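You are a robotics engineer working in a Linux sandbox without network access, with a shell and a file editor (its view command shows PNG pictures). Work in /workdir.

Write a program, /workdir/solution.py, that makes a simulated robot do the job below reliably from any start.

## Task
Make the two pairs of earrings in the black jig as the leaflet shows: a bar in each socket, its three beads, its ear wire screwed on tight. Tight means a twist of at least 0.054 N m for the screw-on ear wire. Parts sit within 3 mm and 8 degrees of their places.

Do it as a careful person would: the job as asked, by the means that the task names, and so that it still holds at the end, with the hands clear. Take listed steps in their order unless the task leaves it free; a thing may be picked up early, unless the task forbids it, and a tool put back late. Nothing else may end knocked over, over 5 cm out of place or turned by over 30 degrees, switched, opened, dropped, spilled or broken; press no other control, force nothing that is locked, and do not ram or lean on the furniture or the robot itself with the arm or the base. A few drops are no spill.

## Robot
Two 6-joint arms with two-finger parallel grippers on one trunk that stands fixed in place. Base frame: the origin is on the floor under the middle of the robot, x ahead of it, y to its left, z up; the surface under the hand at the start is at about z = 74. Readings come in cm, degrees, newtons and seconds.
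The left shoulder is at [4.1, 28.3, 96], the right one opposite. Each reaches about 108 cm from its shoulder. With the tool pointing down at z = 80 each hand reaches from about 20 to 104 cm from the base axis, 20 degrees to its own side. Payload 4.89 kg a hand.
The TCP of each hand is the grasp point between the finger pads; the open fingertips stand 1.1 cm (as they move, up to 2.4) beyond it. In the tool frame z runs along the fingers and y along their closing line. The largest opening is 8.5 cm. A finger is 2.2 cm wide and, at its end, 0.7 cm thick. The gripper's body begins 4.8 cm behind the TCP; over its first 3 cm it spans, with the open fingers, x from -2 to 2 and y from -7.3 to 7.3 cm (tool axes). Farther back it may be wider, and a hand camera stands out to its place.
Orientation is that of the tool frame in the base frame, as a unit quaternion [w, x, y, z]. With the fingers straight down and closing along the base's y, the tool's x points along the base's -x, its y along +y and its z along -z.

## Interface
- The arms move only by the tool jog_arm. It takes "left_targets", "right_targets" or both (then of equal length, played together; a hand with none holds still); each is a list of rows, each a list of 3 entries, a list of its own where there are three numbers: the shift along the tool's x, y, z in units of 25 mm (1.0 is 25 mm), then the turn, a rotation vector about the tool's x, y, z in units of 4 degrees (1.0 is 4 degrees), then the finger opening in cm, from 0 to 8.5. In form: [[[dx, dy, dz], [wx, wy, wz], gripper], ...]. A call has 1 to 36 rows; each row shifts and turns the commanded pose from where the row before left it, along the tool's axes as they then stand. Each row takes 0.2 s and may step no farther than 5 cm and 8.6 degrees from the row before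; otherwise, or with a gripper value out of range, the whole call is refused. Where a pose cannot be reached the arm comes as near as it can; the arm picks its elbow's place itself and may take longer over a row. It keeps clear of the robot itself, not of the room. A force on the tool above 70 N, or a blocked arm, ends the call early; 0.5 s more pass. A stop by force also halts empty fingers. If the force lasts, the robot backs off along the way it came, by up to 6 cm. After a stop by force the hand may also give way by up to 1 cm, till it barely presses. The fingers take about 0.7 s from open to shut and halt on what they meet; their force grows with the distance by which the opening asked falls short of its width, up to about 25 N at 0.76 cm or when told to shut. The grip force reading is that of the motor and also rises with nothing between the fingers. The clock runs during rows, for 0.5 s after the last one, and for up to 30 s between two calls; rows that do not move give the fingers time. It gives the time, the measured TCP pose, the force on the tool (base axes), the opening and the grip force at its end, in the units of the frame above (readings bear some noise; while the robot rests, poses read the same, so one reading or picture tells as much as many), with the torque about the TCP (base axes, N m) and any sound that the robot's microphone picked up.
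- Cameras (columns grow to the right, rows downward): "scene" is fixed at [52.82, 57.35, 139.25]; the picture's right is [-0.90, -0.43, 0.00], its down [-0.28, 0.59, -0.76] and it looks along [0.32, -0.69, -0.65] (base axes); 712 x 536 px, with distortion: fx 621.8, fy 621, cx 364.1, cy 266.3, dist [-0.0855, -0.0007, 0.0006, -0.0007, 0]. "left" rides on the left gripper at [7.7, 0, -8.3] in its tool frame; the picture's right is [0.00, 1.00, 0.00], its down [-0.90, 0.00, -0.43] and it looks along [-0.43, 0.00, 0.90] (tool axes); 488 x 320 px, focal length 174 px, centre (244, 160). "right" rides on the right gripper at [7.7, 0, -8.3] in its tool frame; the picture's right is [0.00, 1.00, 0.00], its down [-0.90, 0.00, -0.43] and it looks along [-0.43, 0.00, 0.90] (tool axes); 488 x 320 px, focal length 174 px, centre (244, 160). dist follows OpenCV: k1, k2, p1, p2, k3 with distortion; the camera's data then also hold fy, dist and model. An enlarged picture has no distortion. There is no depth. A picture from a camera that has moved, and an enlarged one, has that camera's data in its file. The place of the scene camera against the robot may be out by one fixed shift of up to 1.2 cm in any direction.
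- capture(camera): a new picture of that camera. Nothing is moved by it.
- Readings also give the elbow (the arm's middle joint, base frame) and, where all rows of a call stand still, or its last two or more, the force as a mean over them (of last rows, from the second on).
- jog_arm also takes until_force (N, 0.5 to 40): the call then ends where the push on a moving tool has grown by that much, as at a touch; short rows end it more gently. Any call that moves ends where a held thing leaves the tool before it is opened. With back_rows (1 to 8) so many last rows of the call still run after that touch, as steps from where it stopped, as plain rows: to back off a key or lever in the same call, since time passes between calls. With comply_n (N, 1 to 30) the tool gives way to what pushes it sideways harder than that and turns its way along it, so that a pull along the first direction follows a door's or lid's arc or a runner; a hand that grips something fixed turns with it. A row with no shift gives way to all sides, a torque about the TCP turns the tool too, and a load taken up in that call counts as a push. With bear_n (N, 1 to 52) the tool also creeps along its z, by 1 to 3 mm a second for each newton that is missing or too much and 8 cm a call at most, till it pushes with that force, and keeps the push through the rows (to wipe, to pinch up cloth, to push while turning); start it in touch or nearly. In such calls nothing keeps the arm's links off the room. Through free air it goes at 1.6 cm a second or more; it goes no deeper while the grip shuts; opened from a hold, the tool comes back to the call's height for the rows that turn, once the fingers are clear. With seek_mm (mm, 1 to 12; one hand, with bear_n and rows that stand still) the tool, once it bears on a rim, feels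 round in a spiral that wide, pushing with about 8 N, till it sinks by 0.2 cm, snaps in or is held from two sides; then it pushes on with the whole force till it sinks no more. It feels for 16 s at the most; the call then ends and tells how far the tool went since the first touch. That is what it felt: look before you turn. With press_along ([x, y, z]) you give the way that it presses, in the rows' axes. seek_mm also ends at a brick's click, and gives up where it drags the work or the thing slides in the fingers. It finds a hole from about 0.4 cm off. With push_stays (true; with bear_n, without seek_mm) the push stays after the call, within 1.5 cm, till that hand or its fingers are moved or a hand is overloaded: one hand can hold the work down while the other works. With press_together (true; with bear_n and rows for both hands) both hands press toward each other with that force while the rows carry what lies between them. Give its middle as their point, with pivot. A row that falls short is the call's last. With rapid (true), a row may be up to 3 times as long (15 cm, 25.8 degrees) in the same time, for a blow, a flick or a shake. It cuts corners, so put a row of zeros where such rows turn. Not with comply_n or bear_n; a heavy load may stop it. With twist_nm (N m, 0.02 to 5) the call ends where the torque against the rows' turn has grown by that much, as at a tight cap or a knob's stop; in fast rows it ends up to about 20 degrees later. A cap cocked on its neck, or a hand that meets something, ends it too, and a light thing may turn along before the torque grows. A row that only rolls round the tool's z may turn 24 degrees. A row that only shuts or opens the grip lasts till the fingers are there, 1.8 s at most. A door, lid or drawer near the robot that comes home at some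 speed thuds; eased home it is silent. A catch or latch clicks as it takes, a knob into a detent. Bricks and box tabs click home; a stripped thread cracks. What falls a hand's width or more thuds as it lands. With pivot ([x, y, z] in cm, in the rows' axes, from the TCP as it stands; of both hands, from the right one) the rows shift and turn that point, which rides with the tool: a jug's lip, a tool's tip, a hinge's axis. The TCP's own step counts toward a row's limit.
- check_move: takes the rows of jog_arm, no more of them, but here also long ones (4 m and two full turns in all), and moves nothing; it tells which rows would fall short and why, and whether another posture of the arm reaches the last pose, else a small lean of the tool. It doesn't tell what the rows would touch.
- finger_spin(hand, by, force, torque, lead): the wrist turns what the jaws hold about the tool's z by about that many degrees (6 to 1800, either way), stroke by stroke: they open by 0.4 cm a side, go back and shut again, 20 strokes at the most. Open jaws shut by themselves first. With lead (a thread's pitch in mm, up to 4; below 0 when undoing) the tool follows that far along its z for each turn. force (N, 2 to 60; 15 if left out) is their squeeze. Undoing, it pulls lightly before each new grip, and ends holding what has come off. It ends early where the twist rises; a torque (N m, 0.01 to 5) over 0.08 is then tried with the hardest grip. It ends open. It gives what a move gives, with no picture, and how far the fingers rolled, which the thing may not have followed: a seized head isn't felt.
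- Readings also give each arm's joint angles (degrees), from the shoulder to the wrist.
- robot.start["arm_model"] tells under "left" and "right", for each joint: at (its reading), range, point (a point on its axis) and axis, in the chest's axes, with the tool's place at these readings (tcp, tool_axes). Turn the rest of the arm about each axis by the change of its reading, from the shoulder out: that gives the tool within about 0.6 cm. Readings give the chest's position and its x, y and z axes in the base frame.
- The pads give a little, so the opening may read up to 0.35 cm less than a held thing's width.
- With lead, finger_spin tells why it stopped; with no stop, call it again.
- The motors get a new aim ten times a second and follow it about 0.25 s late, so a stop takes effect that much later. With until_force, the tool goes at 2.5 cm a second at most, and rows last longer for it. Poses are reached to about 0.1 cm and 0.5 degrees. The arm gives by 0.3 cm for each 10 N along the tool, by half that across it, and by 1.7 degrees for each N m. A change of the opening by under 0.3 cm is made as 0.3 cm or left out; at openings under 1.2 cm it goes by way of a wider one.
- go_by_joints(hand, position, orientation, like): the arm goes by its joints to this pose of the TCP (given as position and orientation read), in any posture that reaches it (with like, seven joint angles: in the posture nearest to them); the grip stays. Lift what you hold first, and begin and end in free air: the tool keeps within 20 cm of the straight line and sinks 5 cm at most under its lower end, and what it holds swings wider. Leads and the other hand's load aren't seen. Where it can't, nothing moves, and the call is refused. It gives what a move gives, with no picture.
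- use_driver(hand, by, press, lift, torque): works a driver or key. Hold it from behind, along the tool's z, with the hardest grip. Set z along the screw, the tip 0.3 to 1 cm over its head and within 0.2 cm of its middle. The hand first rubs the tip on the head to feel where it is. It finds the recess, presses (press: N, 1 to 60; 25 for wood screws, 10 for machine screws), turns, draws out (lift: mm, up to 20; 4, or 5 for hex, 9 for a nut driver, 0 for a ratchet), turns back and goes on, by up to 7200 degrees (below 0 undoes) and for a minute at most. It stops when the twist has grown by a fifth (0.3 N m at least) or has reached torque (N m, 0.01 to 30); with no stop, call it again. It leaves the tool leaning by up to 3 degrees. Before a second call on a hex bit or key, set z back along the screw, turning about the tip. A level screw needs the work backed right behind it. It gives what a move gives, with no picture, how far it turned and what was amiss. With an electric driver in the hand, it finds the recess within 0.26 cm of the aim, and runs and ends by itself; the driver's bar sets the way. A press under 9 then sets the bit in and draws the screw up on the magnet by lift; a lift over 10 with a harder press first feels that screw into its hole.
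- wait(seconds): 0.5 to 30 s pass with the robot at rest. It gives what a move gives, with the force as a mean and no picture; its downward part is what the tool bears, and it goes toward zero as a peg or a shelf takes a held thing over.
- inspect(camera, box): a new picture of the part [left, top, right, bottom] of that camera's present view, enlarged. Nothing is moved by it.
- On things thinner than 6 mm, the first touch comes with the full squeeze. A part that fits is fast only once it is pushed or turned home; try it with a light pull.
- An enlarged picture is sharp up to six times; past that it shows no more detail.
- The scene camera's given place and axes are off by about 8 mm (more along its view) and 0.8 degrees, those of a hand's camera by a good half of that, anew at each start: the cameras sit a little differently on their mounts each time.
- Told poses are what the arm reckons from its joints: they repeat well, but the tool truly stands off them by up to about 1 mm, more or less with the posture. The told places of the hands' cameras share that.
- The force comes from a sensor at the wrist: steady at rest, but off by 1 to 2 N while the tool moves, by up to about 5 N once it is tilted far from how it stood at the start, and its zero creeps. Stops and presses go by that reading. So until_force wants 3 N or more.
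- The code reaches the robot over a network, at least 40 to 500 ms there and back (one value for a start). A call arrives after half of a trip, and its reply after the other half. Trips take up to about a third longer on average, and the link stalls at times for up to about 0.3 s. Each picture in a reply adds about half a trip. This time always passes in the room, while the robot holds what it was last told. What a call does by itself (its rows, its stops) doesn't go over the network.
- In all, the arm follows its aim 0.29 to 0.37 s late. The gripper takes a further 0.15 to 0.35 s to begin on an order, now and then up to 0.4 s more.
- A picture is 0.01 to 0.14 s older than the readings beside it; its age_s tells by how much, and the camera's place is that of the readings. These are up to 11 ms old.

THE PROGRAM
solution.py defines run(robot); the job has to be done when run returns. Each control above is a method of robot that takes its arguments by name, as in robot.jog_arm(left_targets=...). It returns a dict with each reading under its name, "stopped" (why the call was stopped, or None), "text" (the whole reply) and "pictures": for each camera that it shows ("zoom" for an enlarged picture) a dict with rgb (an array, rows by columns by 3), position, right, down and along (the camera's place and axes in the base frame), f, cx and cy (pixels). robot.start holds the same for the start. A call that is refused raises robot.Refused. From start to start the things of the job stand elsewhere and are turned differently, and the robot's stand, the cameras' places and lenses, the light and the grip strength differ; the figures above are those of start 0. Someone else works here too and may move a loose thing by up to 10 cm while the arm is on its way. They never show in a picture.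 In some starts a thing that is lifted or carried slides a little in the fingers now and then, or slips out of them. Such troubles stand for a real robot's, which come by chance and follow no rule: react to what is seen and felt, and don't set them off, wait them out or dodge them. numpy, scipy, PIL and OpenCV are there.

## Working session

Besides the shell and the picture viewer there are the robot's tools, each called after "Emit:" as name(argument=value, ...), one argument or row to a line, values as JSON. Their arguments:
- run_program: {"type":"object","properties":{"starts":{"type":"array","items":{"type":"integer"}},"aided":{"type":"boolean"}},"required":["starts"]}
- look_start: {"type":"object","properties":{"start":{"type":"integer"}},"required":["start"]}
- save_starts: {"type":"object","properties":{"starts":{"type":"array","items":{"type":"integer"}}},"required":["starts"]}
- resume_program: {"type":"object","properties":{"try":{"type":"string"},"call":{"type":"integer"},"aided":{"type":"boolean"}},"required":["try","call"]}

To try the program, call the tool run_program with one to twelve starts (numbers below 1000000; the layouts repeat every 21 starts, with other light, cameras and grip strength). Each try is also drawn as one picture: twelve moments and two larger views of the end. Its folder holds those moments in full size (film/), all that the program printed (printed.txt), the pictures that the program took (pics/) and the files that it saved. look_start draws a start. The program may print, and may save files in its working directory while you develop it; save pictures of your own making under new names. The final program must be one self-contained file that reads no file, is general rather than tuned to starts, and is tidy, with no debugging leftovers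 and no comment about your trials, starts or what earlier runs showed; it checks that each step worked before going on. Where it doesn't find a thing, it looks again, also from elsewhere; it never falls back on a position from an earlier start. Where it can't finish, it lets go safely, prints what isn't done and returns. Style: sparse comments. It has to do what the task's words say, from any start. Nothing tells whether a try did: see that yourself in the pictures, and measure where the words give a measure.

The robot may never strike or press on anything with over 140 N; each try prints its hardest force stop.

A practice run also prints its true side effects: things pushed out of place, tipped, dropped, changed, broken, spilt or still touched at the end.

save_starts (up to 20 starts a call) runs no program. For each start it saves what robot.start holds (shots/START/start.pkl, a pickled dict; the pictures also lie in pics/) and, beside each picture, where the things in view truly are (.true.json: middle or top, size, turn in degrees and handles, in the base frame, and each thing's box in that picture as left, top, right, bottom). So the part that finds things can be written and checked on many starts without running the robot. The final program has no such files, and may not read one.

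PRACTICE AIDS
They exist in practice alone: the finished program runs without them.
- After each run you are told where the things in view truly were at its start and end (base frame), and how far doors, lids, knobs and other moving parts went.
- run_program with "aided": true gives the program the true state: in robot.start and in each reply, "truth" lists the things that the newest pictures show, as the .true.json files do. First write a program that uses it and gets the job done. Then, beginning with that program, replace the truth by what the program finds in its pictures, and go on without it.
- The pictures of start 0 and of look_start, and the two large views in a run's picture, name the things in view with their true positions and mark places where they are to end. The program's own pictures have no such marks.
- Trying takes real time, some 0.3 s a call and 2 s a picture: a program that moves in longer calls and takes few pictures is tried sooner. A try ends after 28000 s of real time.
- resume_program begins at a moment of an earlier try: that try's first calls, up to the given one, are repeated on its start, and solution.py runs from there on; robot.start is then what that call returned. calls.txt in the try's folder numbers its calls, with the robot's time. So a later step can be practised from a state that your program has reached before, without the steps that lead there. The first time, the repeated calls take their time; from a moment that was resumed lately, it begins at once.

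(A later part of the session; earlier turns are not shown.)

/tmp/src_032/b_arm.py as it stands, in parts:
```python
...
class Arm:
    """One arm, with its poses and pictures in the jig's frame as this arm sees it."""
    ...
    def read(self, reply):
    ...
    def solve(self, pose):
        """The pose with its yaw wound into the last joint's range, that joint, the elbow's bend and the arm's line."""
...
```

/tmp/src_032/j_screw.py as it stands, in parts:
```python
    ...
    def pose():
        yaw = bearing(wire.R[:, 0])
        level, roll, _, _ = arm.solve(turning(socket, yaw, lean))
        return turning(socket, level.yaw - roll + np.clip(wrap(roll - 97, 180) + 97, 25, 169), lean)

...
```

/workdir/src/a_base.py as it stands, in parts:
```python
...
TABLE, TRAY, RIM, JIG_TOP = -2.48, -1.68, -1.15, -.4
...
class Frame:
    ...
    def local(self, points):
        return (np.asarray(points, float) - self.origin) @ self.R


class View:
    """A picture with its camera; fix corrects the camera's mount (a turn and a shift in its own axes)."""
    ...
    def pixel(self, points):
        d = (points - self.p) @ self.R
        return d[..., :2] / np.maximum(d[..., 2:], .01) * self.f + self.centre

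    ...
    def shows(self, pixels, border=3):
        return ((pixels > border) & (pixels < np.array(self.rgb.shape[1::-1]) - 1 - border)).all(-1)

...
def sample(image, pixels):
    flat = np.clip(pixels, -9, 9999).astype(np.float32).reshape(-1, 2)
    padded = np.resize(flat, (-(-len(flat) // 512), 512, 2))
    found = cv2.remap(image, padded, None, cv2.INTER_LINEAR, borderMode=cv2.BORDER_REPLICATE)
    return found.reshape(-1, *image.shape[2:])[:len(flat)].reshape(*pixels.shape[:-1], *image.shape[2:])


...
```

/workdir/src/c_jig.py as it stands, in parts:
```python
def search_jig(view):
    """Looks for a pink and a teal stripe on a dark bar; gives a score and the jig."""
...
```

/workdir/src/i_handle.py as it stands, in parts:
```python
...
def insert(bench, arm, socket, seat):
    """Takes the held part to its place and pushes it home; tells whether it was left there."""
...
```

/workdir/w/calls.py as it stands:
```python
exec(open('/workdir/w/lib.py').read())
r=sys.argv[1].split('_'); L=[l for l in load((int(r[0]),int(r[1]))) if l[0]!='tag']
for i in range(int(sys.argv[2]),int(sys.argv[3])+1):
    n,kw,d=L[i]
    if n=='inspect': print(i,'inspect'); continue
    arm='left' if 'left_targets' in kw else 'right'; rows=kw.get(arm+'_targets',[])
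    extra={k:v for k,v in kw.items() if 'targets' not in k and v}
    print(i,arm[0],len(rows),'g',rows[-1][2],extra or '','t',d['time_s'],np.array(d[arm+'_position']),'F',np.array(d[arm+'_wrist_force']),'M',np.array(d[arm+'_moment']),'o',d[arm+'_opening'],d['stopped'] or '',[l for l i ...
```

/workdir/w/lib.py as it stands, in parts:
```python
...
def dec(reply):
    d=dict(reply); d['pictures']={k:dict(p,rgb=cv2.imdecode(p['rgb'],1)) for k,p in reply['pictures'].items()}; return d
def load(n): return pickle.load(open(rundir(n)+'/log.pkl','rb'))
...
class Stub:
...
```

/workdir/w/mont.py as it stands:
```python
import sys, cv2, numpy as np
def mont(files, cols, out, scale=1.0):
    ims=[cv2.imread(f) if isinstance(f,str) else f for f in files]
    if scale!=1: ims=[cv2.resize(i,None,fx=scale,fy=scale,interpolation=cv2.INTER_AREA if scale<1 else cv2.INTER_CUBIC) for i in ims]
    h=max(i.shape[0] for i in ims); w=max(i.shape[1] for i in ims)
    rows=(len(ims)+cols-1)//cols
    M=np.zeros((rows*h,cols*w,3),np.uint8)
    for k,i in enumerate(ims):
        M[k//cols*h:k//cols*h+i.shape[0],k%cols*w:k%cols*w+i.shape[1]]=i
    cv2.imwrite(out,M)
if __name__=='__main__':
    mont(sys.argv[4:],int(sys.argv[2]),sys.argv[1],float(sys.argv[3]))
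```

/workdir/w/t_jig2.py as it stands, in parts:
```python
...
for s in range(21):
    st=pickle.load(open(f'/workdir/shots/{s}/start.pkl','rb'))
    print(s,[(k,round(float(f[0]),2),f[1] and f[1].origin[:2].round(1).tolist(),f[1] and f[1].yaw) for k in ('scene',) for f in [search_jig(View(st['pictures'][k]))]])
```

Emit:
run_program(
  starts=[2,3,9,10,12,15],
  aided=true,
)

```text
start 2: the program ran to its end; ended at 352 s after 214 calls; force stops 0; side effects: none; picture: runs/037_start2/film.png
truly, at the start (base frame, cm): earring bar middle [89.7, 13.3, 77.6], turned -90.0 degrees; chunky pink bicone middle [74.4, -13.8, 75.7], turned -157.0 degrees; silver rondelle middle [76.5, 23.8, 75.2], turned 71.0 degrees; chunky pink bicone middle [72.4, 23.7, 75.6], turned -6.0 degrees; earring bar middle [89.7, 17.9, 77.6], turned -90.0 degrees; chunky pink bicone middle [83.5, 14.5, 75.6], turned 142.0 degrees; silver rondelle middle [68.9, 16.9, 75.2], turned 171.0 degrees; chunky pink bicone middle [77.9, 16.9, 75.6], turned 96.0 degrees; earring bar middle [89.7, -13.7, 77.6], turned -90.0 degrees; chunky purple bicone middle [83.2, -17.5, 75.6], turned 14.0 degrees; silver rondelle middle [68.2, -17.0, 75.2], turned 144.0 degrees; chunky teal bicone middle [69.8, -25.7, 75.6], turned 59.0 degrees; earring bar middle [89.7, -18.3, 77.6], turned -90.0 degrees; chunky purple bicone middle [81.8, -33.5, 74.8], turned 38.0 degrees; silver rondelle middle [65.3, -3.7, 74.4], turned 120.0 degrees; chunky teal bicone middle [90.6, -30.9, 74.8], turned 60.0 degrees
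truly, at the end (base frame, cm): earring bar middle [89.7, 13.3, 77.6], turned -90.0 degrees; chunky pink bicone middle [74.4, -13.8, 75.7], turned -157.0 degrees; silver rondelle middle [76.5, 23.8, 75.2], turned 71.0 degrees; chunky pink bicone middle [72.4, 23.7, 75.6], turned -6.0 degrees; earring bar middle [89.7, 17.9, 77.6], turned -90.0 degrees; chunky pink bicone middle [83.5, 14.5, 75.6], turned 142.0 degrees; silver rondelle middle [68.9, 16.9, 75.2], turned 171.0 degrees; chunky pink bicone middle [77.9, 16.9, 75.6], turned 96.0 degrees; earring bar middle [89.7, -13.7, 77.6], turned -90.0 degrees; chunky purple bicone middle [83.2, -17.5, 75.6], turned 14.0 degrees; silver rondelle middle [68.2, -17.0, 75.2], turned 144.0 degrees; chunky teal bicone middle [69.8, -25.7, 75.6], turned 59.0 degrees; earring bar middle [89.7, -18.3, 77.6], turned -90.0 degrees; chunky purple bicone middle [81.8, -33.5, 74.8], turned 38.0 degrees; silver rondelle middle [65.3, -3.7, 74.4], turned 120.0 degrees; chunky teal bicone middle [90.6, -30.9, 74.8], turned 60.0 degrees
18 cal left [84.13 -0.2  76.51] 0.0 [ 0.55  0.33 -0.09 -0.09  0.19 -0.09] 1.0
35 cal right [84.21 -0.18 76.52] 0.01 [-0.22  0.08 -0.14  0.5   0.18 -0.96] 0.98
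37 leaflet [18.2   3.6  -2.48] 3.552713678800501e-15 0.72
92 missing []
Traceback (most recent call last):
  File "solution.py", line 1558, in run
    _run(REC)
    ~~~~^^^^^
  File "solution.py", line 1520, in run
    try: survey(bench, np.array([15, 0, 0.]), True)
         ~~~~~~^^^^^^^^^^^^^^^^^^^^^^^^^^^^^^^^^^^^
  File "solution.py", line 877, in survey
    part = examine(bench, place) if thorough or set(SILVER) & set(missing(bench)) else None
           ~~~~~~~^^^^^^^^^^^^^^
  File "solution.py", line 812, in examine
    views = [bench.look(arm, near, 6 if guess in HUES else 11, 17, yaw, 0, aside) for aside in (3, 28)]
             ~~~~~~~~~~^^^^^^^^^^^^^^^^^^^^^^^^^^^^^^^^^^^^^^^^^^^^^^^^^^^^^^^^^^
  File "solution.py", line 1516, in spy
    v = look(arm, point, span, distance, yaw, *a)
  File "solution.py", line 727, in look
    self.travel(arm, pose)
    ~~~~~~~~~~~^^^^^^^^^^^
  File "solution.py", line 711, in travel
    return arm.go(*stops, goal, settle=1, brisk=not arm.load)
           ~~~~~~^^^^^^^^^^^^^^^^^^^^^^^^^^^^^^^^^^^^^^^^^^^^
  File "solution.py", line 270, in go
    raise Trouble('the hand was stopped on its way')
<run_path>.Trouble: the hand was stopped on its way

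calls 215 real 276 cpu 51

start 3: the program ran to its end; ended at 318 s after 220 calls; force stops 0; side effects: none; picture: runs/037_start3/film.png
truly, at the start (base frame, cm): earring bar middle [89.7, 8.3, 77.6], turned -90.0 degrees; chunky pink bicone middle [65.5, 6.2, 74.8], turned -173.0 degrees; silver rondelle middle [70.4, -11.7, 75.2], turned 64.0 degrees; chunky pink bicone middle [71.4, 23.6, 74.8], turned 163.0 degrees; earring bar middle [89.7, 12.9, 77.6], turned -90.0 degrees; chunky pink bicone middle [71.2, -1.3, 75.6], turned 91.0 degrees; silver rondelle middle [78.9, 14.6, 75.2], turned -147.0 degrees; chunky pink bicone middle [69.0, 2.8, 75.6], turned 79.0 degrees; earring bar middle [89.7, -18.7, 77.6], turned -90.0 degrees; chunky purple bicone middle [65.2, -2.3, 74.8], turned -175.0 degrees; silver rondelle middle [81.9, 11.5, 75.2], turned 67.0 degrees; chunky teal bicone middle [75.8, 10.1, 75.6], turned 34.0 degrees; earring bar middle [89.7, -23.3, 77.6], turned -90.0 degrees; chunky purple bicone middle [79.5, -29.1, 75.6], turned -90.0 degrees; silver rondelle middle [69.0, -16.9, 75.2], turned -76.0 degrees; chunky teal bicone middle [77.7, -34.1, 74.8], turned -116.0 degrees
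truly, at the end (base frame, cm): earring bar middle [89.7, 8.3, 77.6], turned -90.0 degrees; chunky pink bicone middle [65.5, 6.2, 74.8], turned -173.0 degrees; silver rondelle middle [70.4, -11.7, 75.2], turned 64.0 degrees; chunky pink bicone middle [71.4, 23.6, 74.8], turned 163.0 degrees; earring bar middle [89.7, 12.9, 77.6], turned -90.0 degrees; chunky pink bicone middle [71.2, -1.3, 75.6], turned 91.0 degrees; silver rondelle middle [78.9, 14.6, 75.2], turned -147.0 degrees; chunky pink bicone middle [69.0, 2.8, 75.6], turned 79.0 degrees; earring bar middle [89.7, -18.7, 77.6], turned -90.0 degrees; chunky purple bicone middle [65.2, -2.3, 74.8], turned -175.0 degrees; silver rondelle middle [81.9, 11.5, 75.2], turned 67.0 degrees; chunky teal bicone middle [75.8, 10.1, 75.6], turned 34.0 degrees; earring bar middle [89.7, -23.3, 77.6], turned -90.0 degrees; chunky purple bicone middle [79.5, -29.1, 75.6], turned -90.0 degrees; silver rondelle middle [69.0, -16.9, 75.2], turned -76.0 degrees; chunky teal bicone middle [77.7, -34.1, 74.8], turned -116.0 degrees
18 cal left [84.18 -5.12 76.54] -0.15 [ 0.01 -0.53  0.29 -0.24  0.34  0.45] 0.99
35 cal right [84.24 -5.16 76.49] -0.61 [ 0.34 -0.35 -0.08  0.03  0.3  -0.34] 0.97
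37 leaflet [17.   -4.8  -2.48] -6.999999999999998 0.9
92 missing []
Traceback (most recent call last):
  File "solution.py", line 1558, in run
    _run(REC)
    ~~~~^^^^^
  File "solution.py", line 1520, in run
    try: survey(bench, np.array([15, 0, 0.]), True)
         ~~~~~~^^^^^^^^^^^^^^^^^^^^^^^^^^^^^^^^^^^^
  File "solution.py", line 877, in survey
    part = examine(bench, place) if thorough or set(SILVER) & set(missing(bench)) else None
           ~~~~~~~^^^^^^^^^^^^^^
  File "solution.py", line 812, in examine
    views = [bench.look(arm, near, 6 if guess in HUES else 11, 17, yaw, 0, aside) for aside in (3, 28)]
             ~~~~~~~~~~^^^^^^^^^^^^^^^^^^^^^^^^^^^^^^^^^^^^^^^^^^^^^^^^^^^^^^^^^^
  File "solution.py", line 1516, in spy
    v = look(arm, point, span, distance, yaw, *a)
  File "solution.py", line 727, in look
    self.travel(arm, pose)
    ~~~~~~~~~~~^^^^^^^^^^^
  File "solution.py", line 711, in travel
    return arm.go(*stops, goal, settle=1, brisk=not arm.load)
           ~~~~~~^^^^^^^^^^^^^^^^^^^^^^^^^^^^^^^^^^^^^^^^^^^^
  File "solution.py", line 270, in go
    raise Trouble('the hand was stopped on its way')
<run_path>.Trouble: the hand was stopped on its way

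calls 221 real 263 cpu 45

start 9: the program ran to its end; ended at 268 s after 202 calls; force stops 0; side effects: none; picture: runs/037_start9/film.png
truly, at the start (base frame, cm): earring bar middle [89.7, 13.3, 77.6], turned -90.0 degrees; chunky pink bicone middle [72.4, 23.0, 75.6], turned 64.0 degrees; silver rondelle middle [65.5, -5.1, 74.4], turned 100.0 degrees; chunky pink bicone middle [81.5, 14.6, 75.6], turned 75.0 degrees; earring bar middle [89.7, 17.9, 77.6], turned -90.0 degrees; chunky pink bicone middle [73.4, -10.6, 75.6], turned -125.0 degrees; silver rondelle middle [68.0, -14.1, 75.2], turned 180.0 degrees; chunky pink bicone middle [68.1, 6.1, 75.6], turned 32.0 degrees; earring bar middle [89.7, -13.7, 77.6], turned -90.0 degrees; chunky purple bicone middle [72.5, 0.0, 75.6], turned 98.0 degrees; silver rondelle middle [68.8, -19.1, 75.2], turned -113.0 degrees; chunky teal bicone middle [72.5, -5.5, 75.6], turned -82.0 degrees; earring bar middle [89.7, -18.3, 77.6], turned -90.0 degrees; chunky purple bicone middle [89.9, -28.4, 74.8], turned -151.0 degrees; silver rondelle middle [65.8, -1.0, 74.4], turned 160.0 degrees; chunky teal bicone middle [77.6, -30.9, 74.8], turned 9.0 degrees
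truly, at the end (base frame, cm): earring bar middle [89.7, 13.3, 77.6], turned -90.0 degrees; chunky pink bicone middle [72.4, 23.0, 75.6], turned 64.0 degrees; silver rondelle middle [65.5, -5.1, 74.4], turned 100.0 degrees; chunky pink bicone middle [81.5, 14.6, 75.6], turned 75.0 degrees; earring bar middle [89.7, 17.9, 77.6], turned -90.0 degrees; chunky pink bicone middle [73.4, -10.6, 75.6], turned -125.0 degrees; silver rondelle middle [68.0, -14.1, 75.2], turned 180.0 degrees; chunky pink bicone middle [68.1, 6.1, 75.6], turned 32.0 degrees; earring bar middle [89.7, -13.7, 77.6], turned -90.0 degrees; chunky purple bicone middle [72.5, 0.0, 75.6], turned 98.0 degrees; silver rondelle middle [68.8, -19.1, 75.2], turned -113.0 degrees; chunky teal bicone middle [72.5, -5.5, 75.6], turned -82.0 degrees; earring bar middle [89.7, -18.3, 77.6], turned -90.0 degrees; chunky purple bicone middle [89.9, -28.4, 74.8], turned -151.0 degrees; silver rondelle middle [65.8, -1.0, 74.4], turned 160.0 degrees; chunky teal bicone middle [77.6, -30.9, 74.8], turned 9.0 degrees
18 cal left [84.3  -0.1  76.56] 0.05 [ 0.35 -0.68  0.11  0.07 -0.16  0.48] 0.97
35 cal right [84.15 -0.23 76.49] -0.03 [-0.38 -0.07  0.06  0.07 -0.27 -0.15] 0.95
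37 leaflet [15.8  -8.   -2.48] 7.000000000000007 0.95
92 missing []
Traceback (most recent call last):
  File "solution.py", line 1558, in run
    _run(REC)
    ~~~~^^^^^
  File "solution.py", line 1520, in run
    try: survey(bench, np.array([15, 0, 0.]), True)
         ~~~~~~^^^^^^^^^^^^^^^^^^^^^^^^^^^^^^^^^^^^
  File "solution.py", line 877, in survey
    part = examine(bench, place) if thorough or set(SILVER) & set(missing(bench)) else None
           ~~~~~~~^^^^^^^^^^^^^^
  File "solution.py", line 812, in examine
    views = [bench.look(arm, near, 6 if guess in HUES else 11, 17, yaw, 0, aside) for aside in (3, 28)]
             ~~~~~~~~~~^^^^^^^^^^^^^^^^^^^^^^^^^^^^^^^^^^^^^^^^^^^^^^^^^^^^^^^^^^
  File "solution.py", line 1516, in spy
    v = look(arm, point, span, distance, yaw, *a)
  File "solution.py", line 727, in look
    self.travel(arm, pose)
    ~~~~~~~~~~~^^^^^^^^^^^
  File "solution.py", line 711, in travel
    return arm.go(*stops, goal, settle=1, brisk=not arm.load)
           ~~~~~~^^^^^^^^^^^^^^^^^^^^^^^^^^^^^^^^^^^^^^^^^^^^
  File "solution.py", line 270, in go
    raise Trouble('the hand was stopped on its way')
<run_path>.Trouble: the hand was stopped on its way

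calls 203 real 225 cpu 36

start 10: the program ran to its end; ended at 291 s after 214 calls; force stops 0; side effects: none; picture: runs/037_start10/film.png
truly, at the start (base frame, cm): earring bar middle [94.7, 3.3, 77.6], turned -90.0 degrees; chunky pink bicone middle [73.1, -2.5, 75.6], turned -139.0 degrees; silver rondelle middle [77.5, 18.2, 74.4], turned -9.0 degrees; chunky pink bicone middle [78.6, 4.7, 75.6], turned 18.0 degrees; earring bar middle [94.7, 7.9, 77.6], turned -90.0 degrees; chunky pink bicone middle [77.5, 10.2, 75.6], turned 157.0 degrees; silver rondelle middle [73.0, 12.6, 75.2], turned -108.0 degrees; chunky pink bicone middle [75.8, -11.6, 75.6], turned 43.0 degrees; earring bar middle [94.7, -23.7, 77.6], turned -90.0 degrees; chunky purple bicone middle [73.1, -25.5, 75.6], turned 14.0 degrees; silver rondelle middle [73.2, -16.5, 75.2], turned 141.0 degrees; chunky teal bicone middle [81.3, -0.9, 75.6], turned 77.0 degrees; earring bar middle [94.7, -28.3, 77.6], turned -90.0 degrees; chunky purple bicone middle [97.2, -43.5, 74.8], turned -30.0 degrees; silver rondelle middle [83.8, -25.6, 75.2], turned 51.0 degrees; chunky teal bicone middle [91.3, -39.2, 74.8], turned -109.0 degrees
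truly, at the end (base frame, cm): earring bar middle [94.7, 3.3, 77.6], turned -90.0 degrees; chunky pink bicone middle [73.1, -2.5, 75.6], turned -139.0 degrees; silver rondelle middle [77.5, 18.2, 74.4], turned -9.0 degrees; chunky pink bicone middle [78.6, 4.7, 75.6], turned 18.0 degrees; earring bar middle [94.7, 7.9, 77.6], turned -90.0 degrees; chunky pink bicone middle [77.5, 10.2, 75.6], turned 157.0 degrees; silver rondelle middle [73.0, 12.6, 75.2], turned -108.0 degrees; chunky pink bicone middle [75.8, -11.6, 75.6], turned 43.0 degrees; earring bar middle [94.7, -23.7, 77.6], turned -90.0 degrees; chunky purple bicone middle [73.1, -25.5, 75.6], turned 14.0 degrees; silver rondelle middle [73.2, -16.5, 75.2], turned 141.0 degrees; chunky teal bicone middle [81.3, -0.9, 75.6], turned 77.0 degrees; earring bar middle [94.7, -28.3, 77.6], turned -90.0 degrees; chunky purple bicone middle [97.2, -43.5, 74.8], turned -30.0 degrees; silver rondelle middle [83.8, -25.6, 75.2], turned 51.0 degrees; chunky teal bicone middle [91.3, -39.2, 74.8], turned -109.0 degrees
18 cal left [ 89.25 -10.21  76.58] -0.3 [-0.01 -0.45 -0.21 -0.26  0.48 -0.54] 0.98
35 cal right [ 89.18 -10.2   76.47] -0.19 [ 0.47  0.07  0.53 -0.31 -0.1  -0.03] 0.99
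37 leaflet [18.2   1.2  -2.48] 2.8000000000000043 0.81
92 missing []
213 extra [('wire', array([-31.74,  33.18,  -1.75]))] t 271.6 32
calls 215 real 250 cpu 50

start 12: the program ran to its end; ended at 471 s after 256 calls; force stops 0; side effects: none; picture: runs/037_start12/film.png
truly, at the start (base frame, cm): earring bar middle [61.7, 4.7, 77.6], turned 0.0 degrees; chunky pink bicone middle [69.7, -12.9, 75.6], turned 65.0 degrees; silver rondelle middle [63.4, -14.0, 75.2], turned -1.0 degrees; chunky pink bicone middle [85.1, -8.1, 75.6], turned 102.0 degrees; earring bar middle [57.1, 4.7, 77.6], turned 0.0 degrees; chunky pink bicone middle [62.7, -9.5, 75.6], turned 71.0 degrees; silver rondelle middle [53.8, -13.2, 75.2], turned 148.0 degrees; chunky pink bicone middle [46.4, -0.7, 74.8], turned -94.0 degrees; earring bar middle [88.7, 4.7, 77.6], turned 0.0 degrees; chunky purple bicone middle [90.1, -17.1, 75.6], turned 81.0 degrees; silver rondelle middle [63.0, -6.1, 75.2], turned -115.0 degrees; chunky teal bicone middle [94.9, -19.7, 74.8], turned 64.0 degrees; earring bar middle [93.3, 4.7, 77.6], turned 0.0 degrees; chunky purple bicone middle [107.0, -9.3, 74.8], turned -60.0 degrees; silver rondelle middle [86.0, -15.7, 75.2], turned -142.0 degrees; chunky teal bicone middle [98.5, -11.6, 75.6], turned -57.0 degrees
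truly, at the end (base frame, cm): earring bar middle [61.7, 4.7, 77.6], turned 0.0 degrees; chunky pink bicone middle [69.7, -12.9, 75.6], turned 65.0 degrees; silver rondelle middle [63.4, -14.0, 75.2], turned -1.0 degrees; chunky pink bicone middle [85.1, -8.1, 75.6], turned 102.0 degrees; earring bar middle [57.1, 4.7, 77.6], turned 0.0 degrees; chunky pink bicone middle [62.7, -9.5, 75.6], turned 71.0 degrees; silver rondelle middle [53.8, -13.2, 75.2], turned 148.0 degrees; chunky pink bicone middle [46.4, -0.7, 74.8], turned -94.0 degrees; earring bar middle [88.7, 4.7, 77.6], turned 0.0 degrees; chunky purple bicone middle [90.1, -17.1, 75.6], turned 81.0 degrees; silver rondelle middle [63.0, -6.1, 75.2], turned -115.0 degrees; chunky teal bicone middle [94.9, -19.7, 74.8], turned 64.0 degrees; earring bar middle [93.3, 4.7, 77.6], turned 0.0 degrees; chunky purple bicone middle [107.0, -9.3, 74.8], turned -60.0 degrees; silver rondelle middle [86.0, -15.7, 75.2], turned -142.0 degrees; chunky teal bicone middle [98.5, -11.6, 75.6], turned -57.0 degrees
18 cal left [75.27 -0.87 76.54] 89.78 [-0.12 -0.48  0.1  -0.32  0.11 -0.24] 0.99
35 cal right [75.15 -0.75 76.47] 90.13 [ 0.62  0.42 -0.12  0.22  0.21 -0.12] 0.99
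38 leaflet [15.4   1.2  -2.48] 5.600000000000005 1.0
98 missing []
255 extra [] t 266.9 62
calls 257 real 382 cpu 84

start 15: the program ran to its end; ended at 298 s after 214 calls; force stops 0; side effects: none; picture: runs/037_start15/film.png
truly, at the start (base frame, cm): earring bar middle [89.7, 13.3, 77.6], turned -90.0 degrees; chunky pink bicone middle [74.6, 9.7, 75.6], turned 79.0 degrees; silver rondelle middle [67.9, -14.8, 75.2], turned -61.0 degrees; chunky pink bicone middle [77.9, 15.2, 75.6], turned -173.0 degrees; earring bar middle [89.7, 17.9, 77.6], turned -90.0 degrees; chunky pink bicone middle [70.3, 22.6, 75.6], turned 30.0 degrees; silver rondelle middle [72.2, 30.6, 74.4], turned -153.0 degrees; chunky pink bicone middle [65.4, -6.1, 74.8], turned 113.0 degrees; earring bar middle [89.7, -13.7, 77.6], turned -90.0 degrees; chunky purple bicone middle [75.8, -13.5, 75.6], turned 156.0 degrees; silver rondelle middle [68.3, 14.0, 75.2], turned 105.0 degrees; chunky teal bicone middle [69.7, 9.3, 75.6], turned -63.0 degrees; earring bar middle [89.7, -18.3, 77.6], turned -90.0 degrees; chunky purple bicone middle [79.6, -24.5, 75.6], turned 167.0 degrees; silver rondelle middle [73.3, -19.5, 75.2], turned 70.0 degrees; chunky teal bicone middle [80.3, -21.2, 75.6], turned -144.0 degrees
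truly, at the end (base frame, cm): earring bar middle [89.7, 13.3, 77.6], turned -90.0 degrees; chunky pink bicone middle [74.6, 9.7, 75.6], turned 79.0 degrees; silver rondelle middle [67.9, -14.8, 75.2], turned -61.0 degrees; chunky pink bicone middle [77.9, 15.2, 75.6], turned -173.0 degrees; earring bar middle [89.7, 17.9, 77.6], turned -90.0 degrees; chunky pink bicone middle [70.3, 22.6, 75.6], turned 30.0 degrees; silver rondelle middle [72.2, 30.6, 74.4], turned -153.0 degrees; chunky pink bicone middle [65.4, -6.1, 74.8], turned 113.0 degrees; earring bar middle [89.7, -13.7, 77.6], turned -90.0 degrees; chunky purple bicone middle [75.8, -13.5, 75.6], turned 156.0 degrees; silver rondelle middle [68.3, 14.0, 75.2], turned 105.0 degrees; chunky teal bicone middle [69.7, 9.3, 75.6], turned -63.0 degrees; earring bar middle [89.7, -18.3, 77.6], turned -90.0 degrees; chunky purple bicone middle [79.6, -24.5, 75.6], turned 167.0 degrees; silver rondelle middle [73.3, -19.5, 75.2], turned 70.0 degrees; chunky teal bicone middle [80.3, -21.2, 75.6], turned -144.0 degrees
18 cal left [84.19 -0.23 76.52] 0.13 [-0.5   0.31  0.31 -0.25  0.4  -0.37] 0.98
35 cal right [84.19 -0.19 76.41] 0.19 [ 0.32  0.15 -0.05 -0.34 -0.44 -0.76] 0.95
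37 leaflet [17.4   9.2  -2.48] 1.400000000000004 0.9
96 missing []
Traceback (most recent call last):
  File "solution.py", line 1558, in run
    _run(REC)
    ~~~~^^^^^
  File "solution.py", line 1520, in run
    try: survey(bench, np.array([15, 0, 0.]), True)
         ~~~~~~^^^^^^^^^^^^^^^^^^^^^^^^^^^^^^^^^^^^
  File "solution.py", line 877, in survey
    part = examine(bench, place) if thorough or set(SILVER) & set(missing(bench)) else None
           ~~~~~~~^^^^^^^^^^^^^^
  File "solution.py", line 812, in examine
    views = [bench.look(arm, near, 6 if guess in HUES else 11, 17, yaw, 0, aside) for aside in (3, 28)]
             ~~~~~~~~~~^^^^^^^^^^^^^^^^^^^^^^^^^^^^^^^^^^^^^^^^^^^^^^^^^^^^^^^^^^
  File "solution.py", line 1516, in spy
    v = look(arm, point, span, distance, yaw, *a)
  File "solution.py", line 727, in look
    self.travel(arm, pose)
    ~~~~~~~~~~~^^^^^^^^^^^
  File "solution.py", line 711, in travel
    return arm.go(*stops, goal, settle=1, brisk=not arm.load)
           ~~~~~~^^^^^^^^^^^^^^^^^^^^^^^^^^^^^^^^^^^^^^^^^^^^
  File "solution.py", line 270, in go
    raise Trouble('the hand was stopped on its way')
<run_path>.Trouble: the hand was stopped on its way

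calls 215 real 245 cpu 41
```

```bash
cd /workdir; python3 w/calls.py 37_2 211 214 | cut -c1-420; python3 w/calls.py 37_3 220 220| cut -c1-420; python3 w/calls.py 37_9 202 202| cut -c1-420; python3 w/calls.py 37_15 214 214| cut -c1-420; for s in 2 10 12; do awk '$1>98 && $2=="spot"' runs/037_start$s/notes.txt | cut -d' ' -f3- | sed 's/None//g' | tr '\n' ' '; echo; echo; done; python3 -c "
import cv2,glob
ims=[cv2.imread(sorted(glob.glob(f'/workdir/runs/037_start{s}/film/*.png'))[11]) for s in (2,3,9,15)]
import sys; sys.path.insert(0,'/workdir/w')
from mont import mont
mont([cv2.resize(i,(600,450)) for i in ims],2,'/workdir/w/m1.png',1)"; ls runs/037_start2/film
```

```text
211 l 5 g 3.0 {'rapid': True} t 348.2 [ 48.06  39.87 103.99] F [ 0.   0.8 -0.1] M [-0.11  0.01 -0.01] o 2.96  
212 r 4 g 3.0 {'rapid': True} t 349.9 [ 56.54 -45.17  91.22] F [-0.7  0.   0.2] M [-0.03 -0.11  0.01] o 3.04  
213 inspect
214 r 3 g 3.0 {'rapid': True} t 352.1 [ 61.47 -50.91  83.54] F [ 0.  -0.5  0.3] M [0.05 0.01 0.01] o 3.04 stopped in row 3 (right hand): the arm was blocked; the commanded pose is now the measured one 
220 r 3 g 3.0 {'rapid': True} t 317.6 [ 62.08 -57.57  82.72] F [ 1.3 -1.6  0.5] M [0.2  0.19 0.  ] o 3.02 stopped in row 3 (right hand): the arm was blocked; the commanded pose is now the measured one 
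202 r 4 g 3.0 {'rapid': True} t 268.2 [ 61.41 -51.1   85.52] F [-0.4 -0.4  0.7] M [ 0.09 -0.05  0.02] o 2.96 stopped in row 4 (right hand): the arm was blocked; the commanded pose is now the measured one 
214 r 4 g 3.0 {'rapid': True} t 298.4 [ 61.24 -50.95  85.45] F [ 0.8 -0.6  0.5] M [ 0.06  0.09 -0.02] o 2.97 stopped in row 4 (right hand): the arm was blocked; the commanded pose is now the measured one 
[ 2. -9.]   [-30.8  19.3]   [-27.8  36.5]   [-31.   33.2]   [-31.2 -36.6]   [-30.7 -37.8]   [-31.1  45.8]   

[ 2.  -9.1]   [-30.9  19.2]   [-28.   35.9]   [-30.2  33.5]  wire [-31.2 -37.3]   [-29.4 -51.7]   [-29.9 -49.2]   

[-28.   38.1]   [-26.2  36.8]   [-27.4  35.8]   [-28.2 -34.4]   [-26.9 -36.7]   [-30.9 -33.5]   [-29.3 -32.7]   [-31.1 -32.9]   [-28.5 -38.1]   [-29.2 -36.5]   [-29.7 -35.5]   [-28.   50.4]   [-27.   49.6]   [-26.3  52.6]   [-30.3  46.5]   [-28.7 -42.3]   [-29.8 -40.4]   [-29.7 -37.5]   [-32.3 -36.3]   [-31.6 -37.4]   [-26.8 -41.3]   [-27.8 -40. ]   

00_0s.png
01_18s.png
02_35s.png
03_61s.png
04_81s.png
05_107s.png
06_127s.png
07_162s.png
08_190s.png
09_241s.png
10_287s.png
11_352s.png
```

View /workdir/w/m1.png

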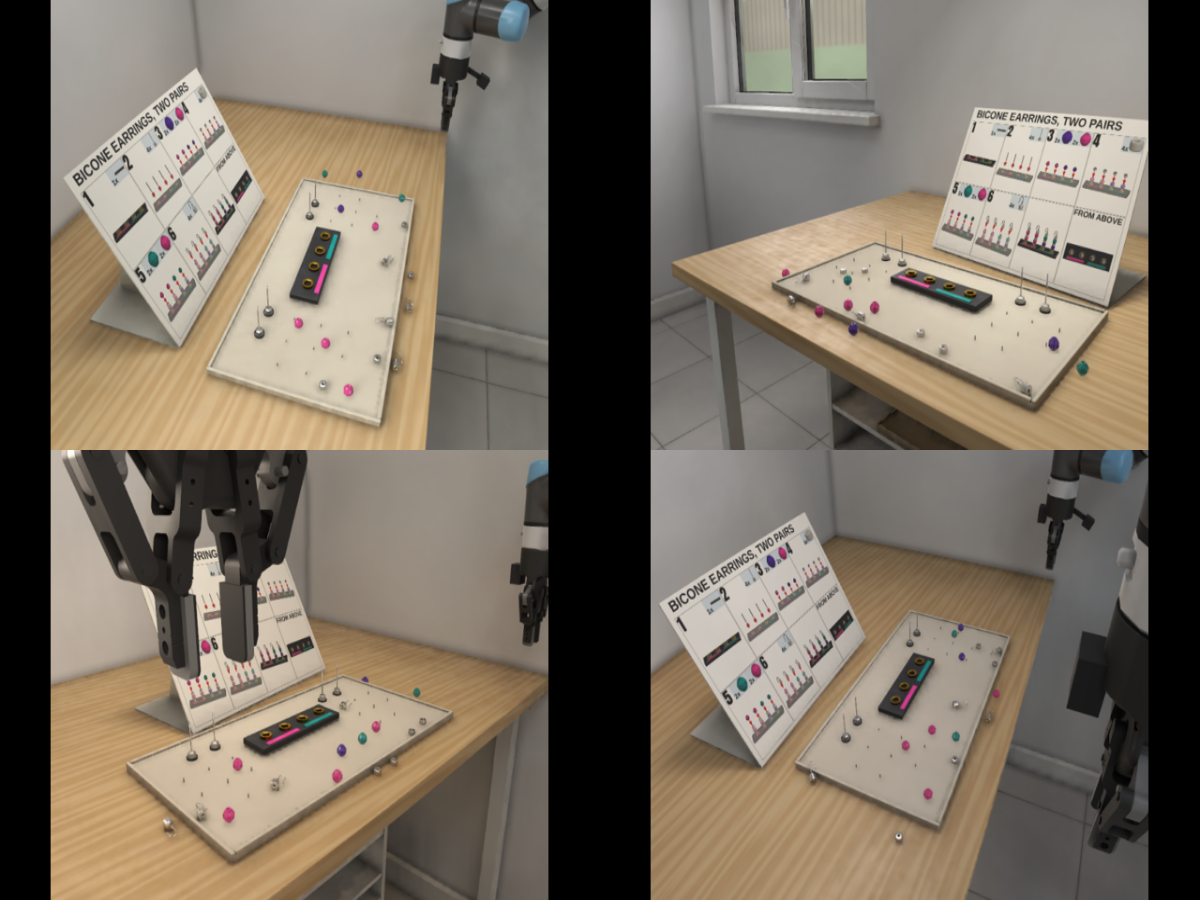

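```bash
cd /workdir; cat > /tmp/s.py <<'E'
exec(open('/workdir/w/lib.py').read())
for s in (2,3,9):
    L=[l for l in load((37,s)) if l[0]=='jog_arm' and 'right_targets' in l[1]]
    for n,kw,d in L[-2:]:
        print(s,np.array(kw['right_targets'],dtype=object)[0],len(kw['right_targets']),d['right_position'],d['right_joint angles'],d['right_elbow'],d['right_orientation'],d['time_s'])
print(d['text'][:900])
E
python3 /tmp/s.py
```

```text
2 [list([-1.1509156289548355, -0.6918552179051692, 1.7186022809116692]) list([-0.019079082417698547, -0.009587933098454869, 0.027872750046701474]) 3.0] 4 [56.54, -45.17, 91.22] [-19.0, 9.2, 0.0, 115.9, 125.0, 89.9, -18.8] [12.59, -43.51, 138.0] [0.0, 0.002, 1.0, 0.001] 349.9
2 [list([-1.0228457589870643, -1.2283126825969983, 1.5774470081809802]) list([0.014323882808113019, -2.864776561622633e-05, 6.126403824353051e-16]) 3.0] 3 [61.47, -50.91, 83.54] [-23.0, 23.1, 0.0, 110.8, 133.1, 89.8, -22.9] [21.61, -47.9, 135.11] [-0.006, 0.002, 1.0, 0.005] 352.1
3 [list([-1.3975518791115578, -1.5674660023943214, -0.3913920805196723]) list([-0.017757972891572934, 0.009765208883469604, 0.395686884567274]) 3.0] 3 [63.84, -56.58, 83.29] [-27.1, 26.9, 0.0, 105.4, 132.2, 90.1, -57.7] [23.42, -50.11, 133.88] [-0.002, -0.264, 0.965, 0.0] 316.3
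3 [list([1.424306222077962, -0.0062492943172449, 0.399644480168613]) list([0.007580574638389718, -0.027613028367232093, -0.025415062488430732]) 3.0] 3 [62.08, -57.57, 82.72] [-28.8, 25.9, 0.0, 108.3, 134.2, 90.0, -59.5] [22.59, -50.31, 134.19] [0.0, -0.264, 0.965, 0.0] 317.6
9 [list([-1.1343758919643443, -0.718646800397847, 1.7060425756524225]) list([1.752137295556309e-06, 0.019098567652716242, 0.0026282090582419844]) 3.0] 4 [56.41, -45.28, 91.18] [-19.1, 9.0, 0.0, 116.2, 125.2, 89.9, -19.2] [12.51, -43.49, 138.0] [0.0, 0.0, 1.0, 0.0] 266.7
9 [list([-0.8967808889815657, -1.097301644852825, 1.052623673212156]) list([0.0, 0.0, -3.4927084652213916e-15]) 3.0] 4 [61.41, -51.1, 85.52] [-23.2, 21.1, 0.0, 110.2, 130.8, 90.0, -23.3] [20.32, -47.41, 135.72] [-0.003, -0.001, 1.0, 0.002] 268.2
time_s: 268.2
left_position: [48.14, 39.92, 104.07]
left_orientation: [-0.003, -0.001, 1.0, 0.0]
left_wrist_force: [0.1, 0.0, 0.5]
left_moment: [-0.02, 0.01, -0.01]
left_opening: 2.96
left_grip_force: 0.1
left_joint angles: [-15.6, -10.7, 0.0, 114.6, 103.6, 90.1, -15.4]
left_elbow: [-1.42, 39.21, 137.82]
right_position: [61.41, -51.1, 85.52]
right_orientation: [-0.003, -0.001, 1.0, 0.002]
right_wrist_force: [-0.4, -0.4, 0.7]
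right_moment: [0.09, -0.05, 0.02]
right_opening: 2.96
right_grip_force: 0.0
right_joint angles: [-23.2, 21.1, 0.0, 110.2, 130.8, 90.0, -23.3]
right_elbow: [20.32, -47.41, 135.72]
right joints allow a turn about the tool's z of: [190.0, -150.0]
the right forearm leant on something, up to 80 N
chest position: [-0.02, 0.06, 96.01]
chest axes: [[1.0, 0.0, 0.0002], [0.0, 1.0, -0.0004], [-0.0002, 0.0004, 1.0]]
stops so far: 1
stopped in row 4 (right hand): the arm was bloc
```

```bash
cd /workdir; cat > /tmp/s.py <<'E'
exec(open('/workdir/w/lib.py').read())
import re,collections
pat=collections.Counter()
for f in sorted(glob.glob('/workdir/runs/03[247]_*')):
    n=(int(f.split('/')[-1][:3]),int(f.split('start')[1])); i=-1; cal={}; ext=[0,0]
    for name,kw,d in load(n):
        if name=='tag':
            if 'origin' in kw: cal[d[1]]=Frame(kw['origin'],kw['yaw'])
            continue
        i+=1
        for l in d.get('text','').splitlines():
            if not re.match(r'(time_s|left_|right_|chest|stops so|(left|right) joints allow|stopped in)',l): 
                k=re.sub(r'[-\d.]+','#',l)[:70]; pat[k]+=1
                if 'leant' in l: print(n,i,l)
print(pat.most_common(20))
ims=[]
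for s in (2,0,15,12,3,9):
    st=pickle.load(open(f'/workdir/shots/{s}/start.pkl','rb')); v=View(st['pictures']['scene']); _,J=search_jig(v); v=View(st['pictures']['scene'],J)
    y,x=np.meshgrid(np.arange(90,-90,-.4),np.arange(75,-35,-.4)); g=np.stack([x,y,0*x+TABLE],-1); u=v.pixel(g); im=np.ascontiguousarray((sample(v.rgb,u)*v.shows(u,0)[...,None])[...,::-1])
    for yy in range(-80,81,10):
        for xx in range(-30,71,10): cv2.circle(im,(int((90-yy)/.4),int((75-xx)/.4)),2 if xx*yy==0 else 1,(0,0,255),-1)
    cv2.putText(im,str(s),(2,14),0,.5,(255,0,0),1); ims.append(im)
cv2.imwrite('/workdir/w/m1.png',np.vstack([np.hstack(ims[k:k+3]) for k in (0,3)]))
E
python3 /tmp/s.py
```

```text
(32, 12) 99 the left forearm leant on something, up to 8 N
(34, 12) 99 the left forearm leant on something, up to 7 N
(34, 12) 776 the left forearm leant on something, up to 9 N
(37, 15) 214 the right forearm leant on something, up to 53 N
(37, 2) 214 the right forearm leant on something, up to 20 N
(37, 3) 220 the right forearm leant on something, up to 21 N
(37, 9) 202 the right forearm leant on something, up to 80 N
[('# times; it has an f, cx and cy of its own', 4606), ('taken', 33), ('the right forearm leant on something, up to # N', 4), ('the left forearm leant on something, up to # N', 3)]
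```

View /workdir/w/m1.png

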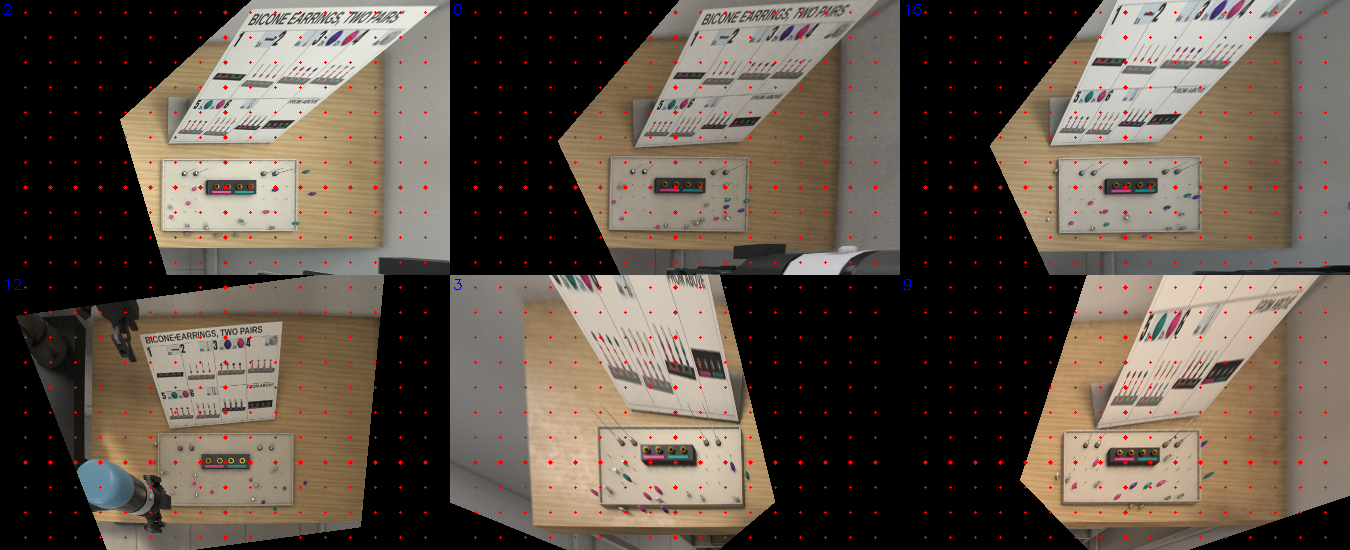

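```bash
cd /workdir; cat > /tmp/s.py <<'E'
exec(open('/workdir/w/lib.py').read())
for n in ((34,12),(32,12),(37,12),(37,2),(37,3),(37,9),(37,15),(37,10),(34,4),(34,3)):
    L=load(n); i=-1; arms={}; ext=[]
    for name,kw,d in L:
        if name=='tag':
            if 'origin' in kw: arms[d[1]]=Arm(Stub(L[0][2]),d[1],Frame(kw['origin'],kw['yaw']))
            continue
        i+=1
        if name=='jog_arm':
            nm='left' if 'left_targets' in kw else 'right'
            if nm not in arms: continue
            a=arms[nm]; before=a.pose; a.read(d); ln=a.solve(a.pose)[3]; ext.append((ln[:,0].max(),ln[:,1].min(),i))
            if 'leant' in d['text']:
                print(n,i,nm,'from',before.p,before.lean,'to',a.p,a.pose.lean,d[nm+'_joint angles'][:2]); print('  x',ln[:,0],'y',ln[:,1],'z',ln[:,2], 'before x',a.solve(before)[3][:,0].max(), 'elbow',a.jig.local(d[nm+'_elbow']))
    e=np.array(ext); print(n,'max x',e[np.argsort(-e[:,0])[:4]][:,[0,2]].ravel(),'min y',e[np.argsort(e[:,1])[:3]][:,1:].ravel(), 'base',arms['left'].base)
E
python3 /tmp/s.py
```

```text
(34, 12) 99 left from [ 6.7  11.42  7.5 ] [ 0.1   0.12 -0.  ] to [ 7.97 24.65  7.75] [-16.41 -22.78  -0.  ] [21.1, 21.6]
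  x [14.63 17.8  30.32 32.53 34.75 36.97] y [33.89 42.2  37.43 43.24 49.05 54.87] z [29.11 24.52 24.52 36.02 47.51 59.  ] before x 33.92445146238478 elbow [36.3  55.15 58.98]
(34, 12) 776 left from [ 7.66 11.53  7.59] [ 0.2   0.26 -0.  ] to [ 8.26 24.72  7.89] [-16.11 -22.93  -0.  ] [21.0, 21.2]
  x [14.8  17.95 30.48 32.69 34.9  37.11] y [34.03 42.35 37.61 43.44 49.28 55.12] z [29.26 24.67 24.67 36.15 47.63 59.11] before x 34.35849391009897 elbow [36.42 55.35 59.09]
(34, 12) max x [ 50.98 670.    50.97 868.    50.95 988.    50.9  494.  ] min y [-21.34 913.   -20.8  925.   -20.31 905.  ] base [42.54 69.47 19.48]
(32, 12) 99 left from [ 6.58 11.41  7.63] [-0.1  -0.24 -0.  ] to [ 7.98 24.67  7.75] [-16.33 -22.39  -0.  ] [21.3, 21.5]
  x [14.61 17.84 30.33 32.6  34.87 37.14] y [33.77 42.09 37.25 43.11 48.97 54.83] z [29.18 24.65 24.65 36.1  47.56 59.02] before x 34.064332114195736 elbow [36.47 55.04 58.98]
(32, 12) max x [ 50.99 143.    50.97  65.    50.96 101.    50.92 165.  ] min y [-19.69 390.   -19.69 391.   -19.69 389.  ] base [42.76 69.35 19.48]
(37, 12) max x [ 50.98 131.    50.92  67.    50.88 117.    50.87  19.  ] min y [-21.02 246.   -20.9  200.   -20.78 180.  ] base [42.61 69.43 19.45]
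(37, 2) 214 right from [-27.68 -44.98  14.7 ] [ 0.    0.11 -0.  ] to [-22.75 -50.72   7.02] [-0.69  0.57 -0.  ] [-23.0, 23.1]
  x [-22.46 -31.66 -36.91 -45.56 -54.22 -62.87] y [-50.96 -47.05 -59.39 -55.71 -52.02 -48.34] z [31.23 31.37 31.37 40.44 49.51 58.58] before x -27.678530506685455 elbow [-62.61 -47.71  58.59]
(37, 2) max x [ 10.35 138.    10.24 135.    10.14 148.     9.95 145.  ] min y [-59.39 214.   -56.53 154.   -56.24 148.  ] base [-78.12  42.2   19.5 ]
(37, 3) 220 right from [-19.86 -51.63   6.8 ] [-0.22 -0.06 -0.  ] to [-21.61 -52.64   6.23] [ 0.  0. -0.] [-28.8, 25.9]
  x [-21.61 -30.42 -36.75 -45.01 -53.26 -61.52] y [-52.64 -47.91 -59.72 -55.28 -50.85 -46.42] z [30.43 30.43 30.43 39.54 48.65 57.76] before x -19.764206612267728 elbow [-61.17 -45.79  57.7 ]
(37, 3) max x [ 10.17 137.    10.16 130.    10.04 140.     9.51 146.  ] min y [-59.72 220.   -59.15 202.   -59.14 218.  ] base [-78.3   46.92  19.46]
(37, 9) 202 right from [-27.72 -45.07  14.69] [ 0.  0. -0.] to [-22.72 -50.89   9.03] [-0.34  0.23 -0.  ] [-23.2, 21.1]
  x [-22.57 -31.76 -37.03 -46.06 -55.08 -64.11] y [-50.98 -47.05 -59.37 -55.51 -51.65 -47.79] z [33.24 33.31 33.31 41.93 50.56 59.19] before x -27.720098016135214 elbow [-63.81 -47.22  59.23]
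(37, 9) max x [ 10.24 130.    10.18 127.    10.16 140.    10.02 137.  ] min y [-59.37 202.   -56.21 146.   -55.96 140.  ] base [-78.26  42.19  19.45]
(37, 15) 214 right from [-27.65 -45.02  14.59] [-0.11  0.23 -0.  ] to [-23.12 -50.68   9.04] [-0.46  0.46 -0.  ] [-23.2, 21.0]
  x [-22.92 -32.1  -37.41 -46.41 -55.4  -64.39] y [-50.88 -46.92 -59.22 -55.34 -51.46 -47.57] z [33.24 33.34 33.34 41.99 50.64 59.28] before x -27.599949149758437 elbow [-64.05 -47.    59.29]
(37, 15) max x [ 11.18  93.    10.3  131.    10.23 134.    10.09 144.  ] min y [-59.22 214.   -56.27 150.   -56.22 144.  ] base [-78.1   42.41  19.48]
(37, 10) max x [  6.56  38.     6.41 114.     5.06  40.     5.03 108.  ] min y [-58.32 202.   -57.53 208.   -57.15 204.  ] base [-83.53  51.79  19.44]
(34, 4) max x [ 10.2   93.     9.32  36.     7.73 375.     7.71 148.  ] min y [-54.91 245.   -54.89  70.   -54.85 589.  ] base [-78.21  36.94  19.55]
(34, 3) max x [ 10.66 797.    10.14 132.    10.02 151.     9.82 821.  ] min y [-45.52 522.   -45.51 254.   -45.47 408.  ] base [-78.19  47.1   19.43]
```

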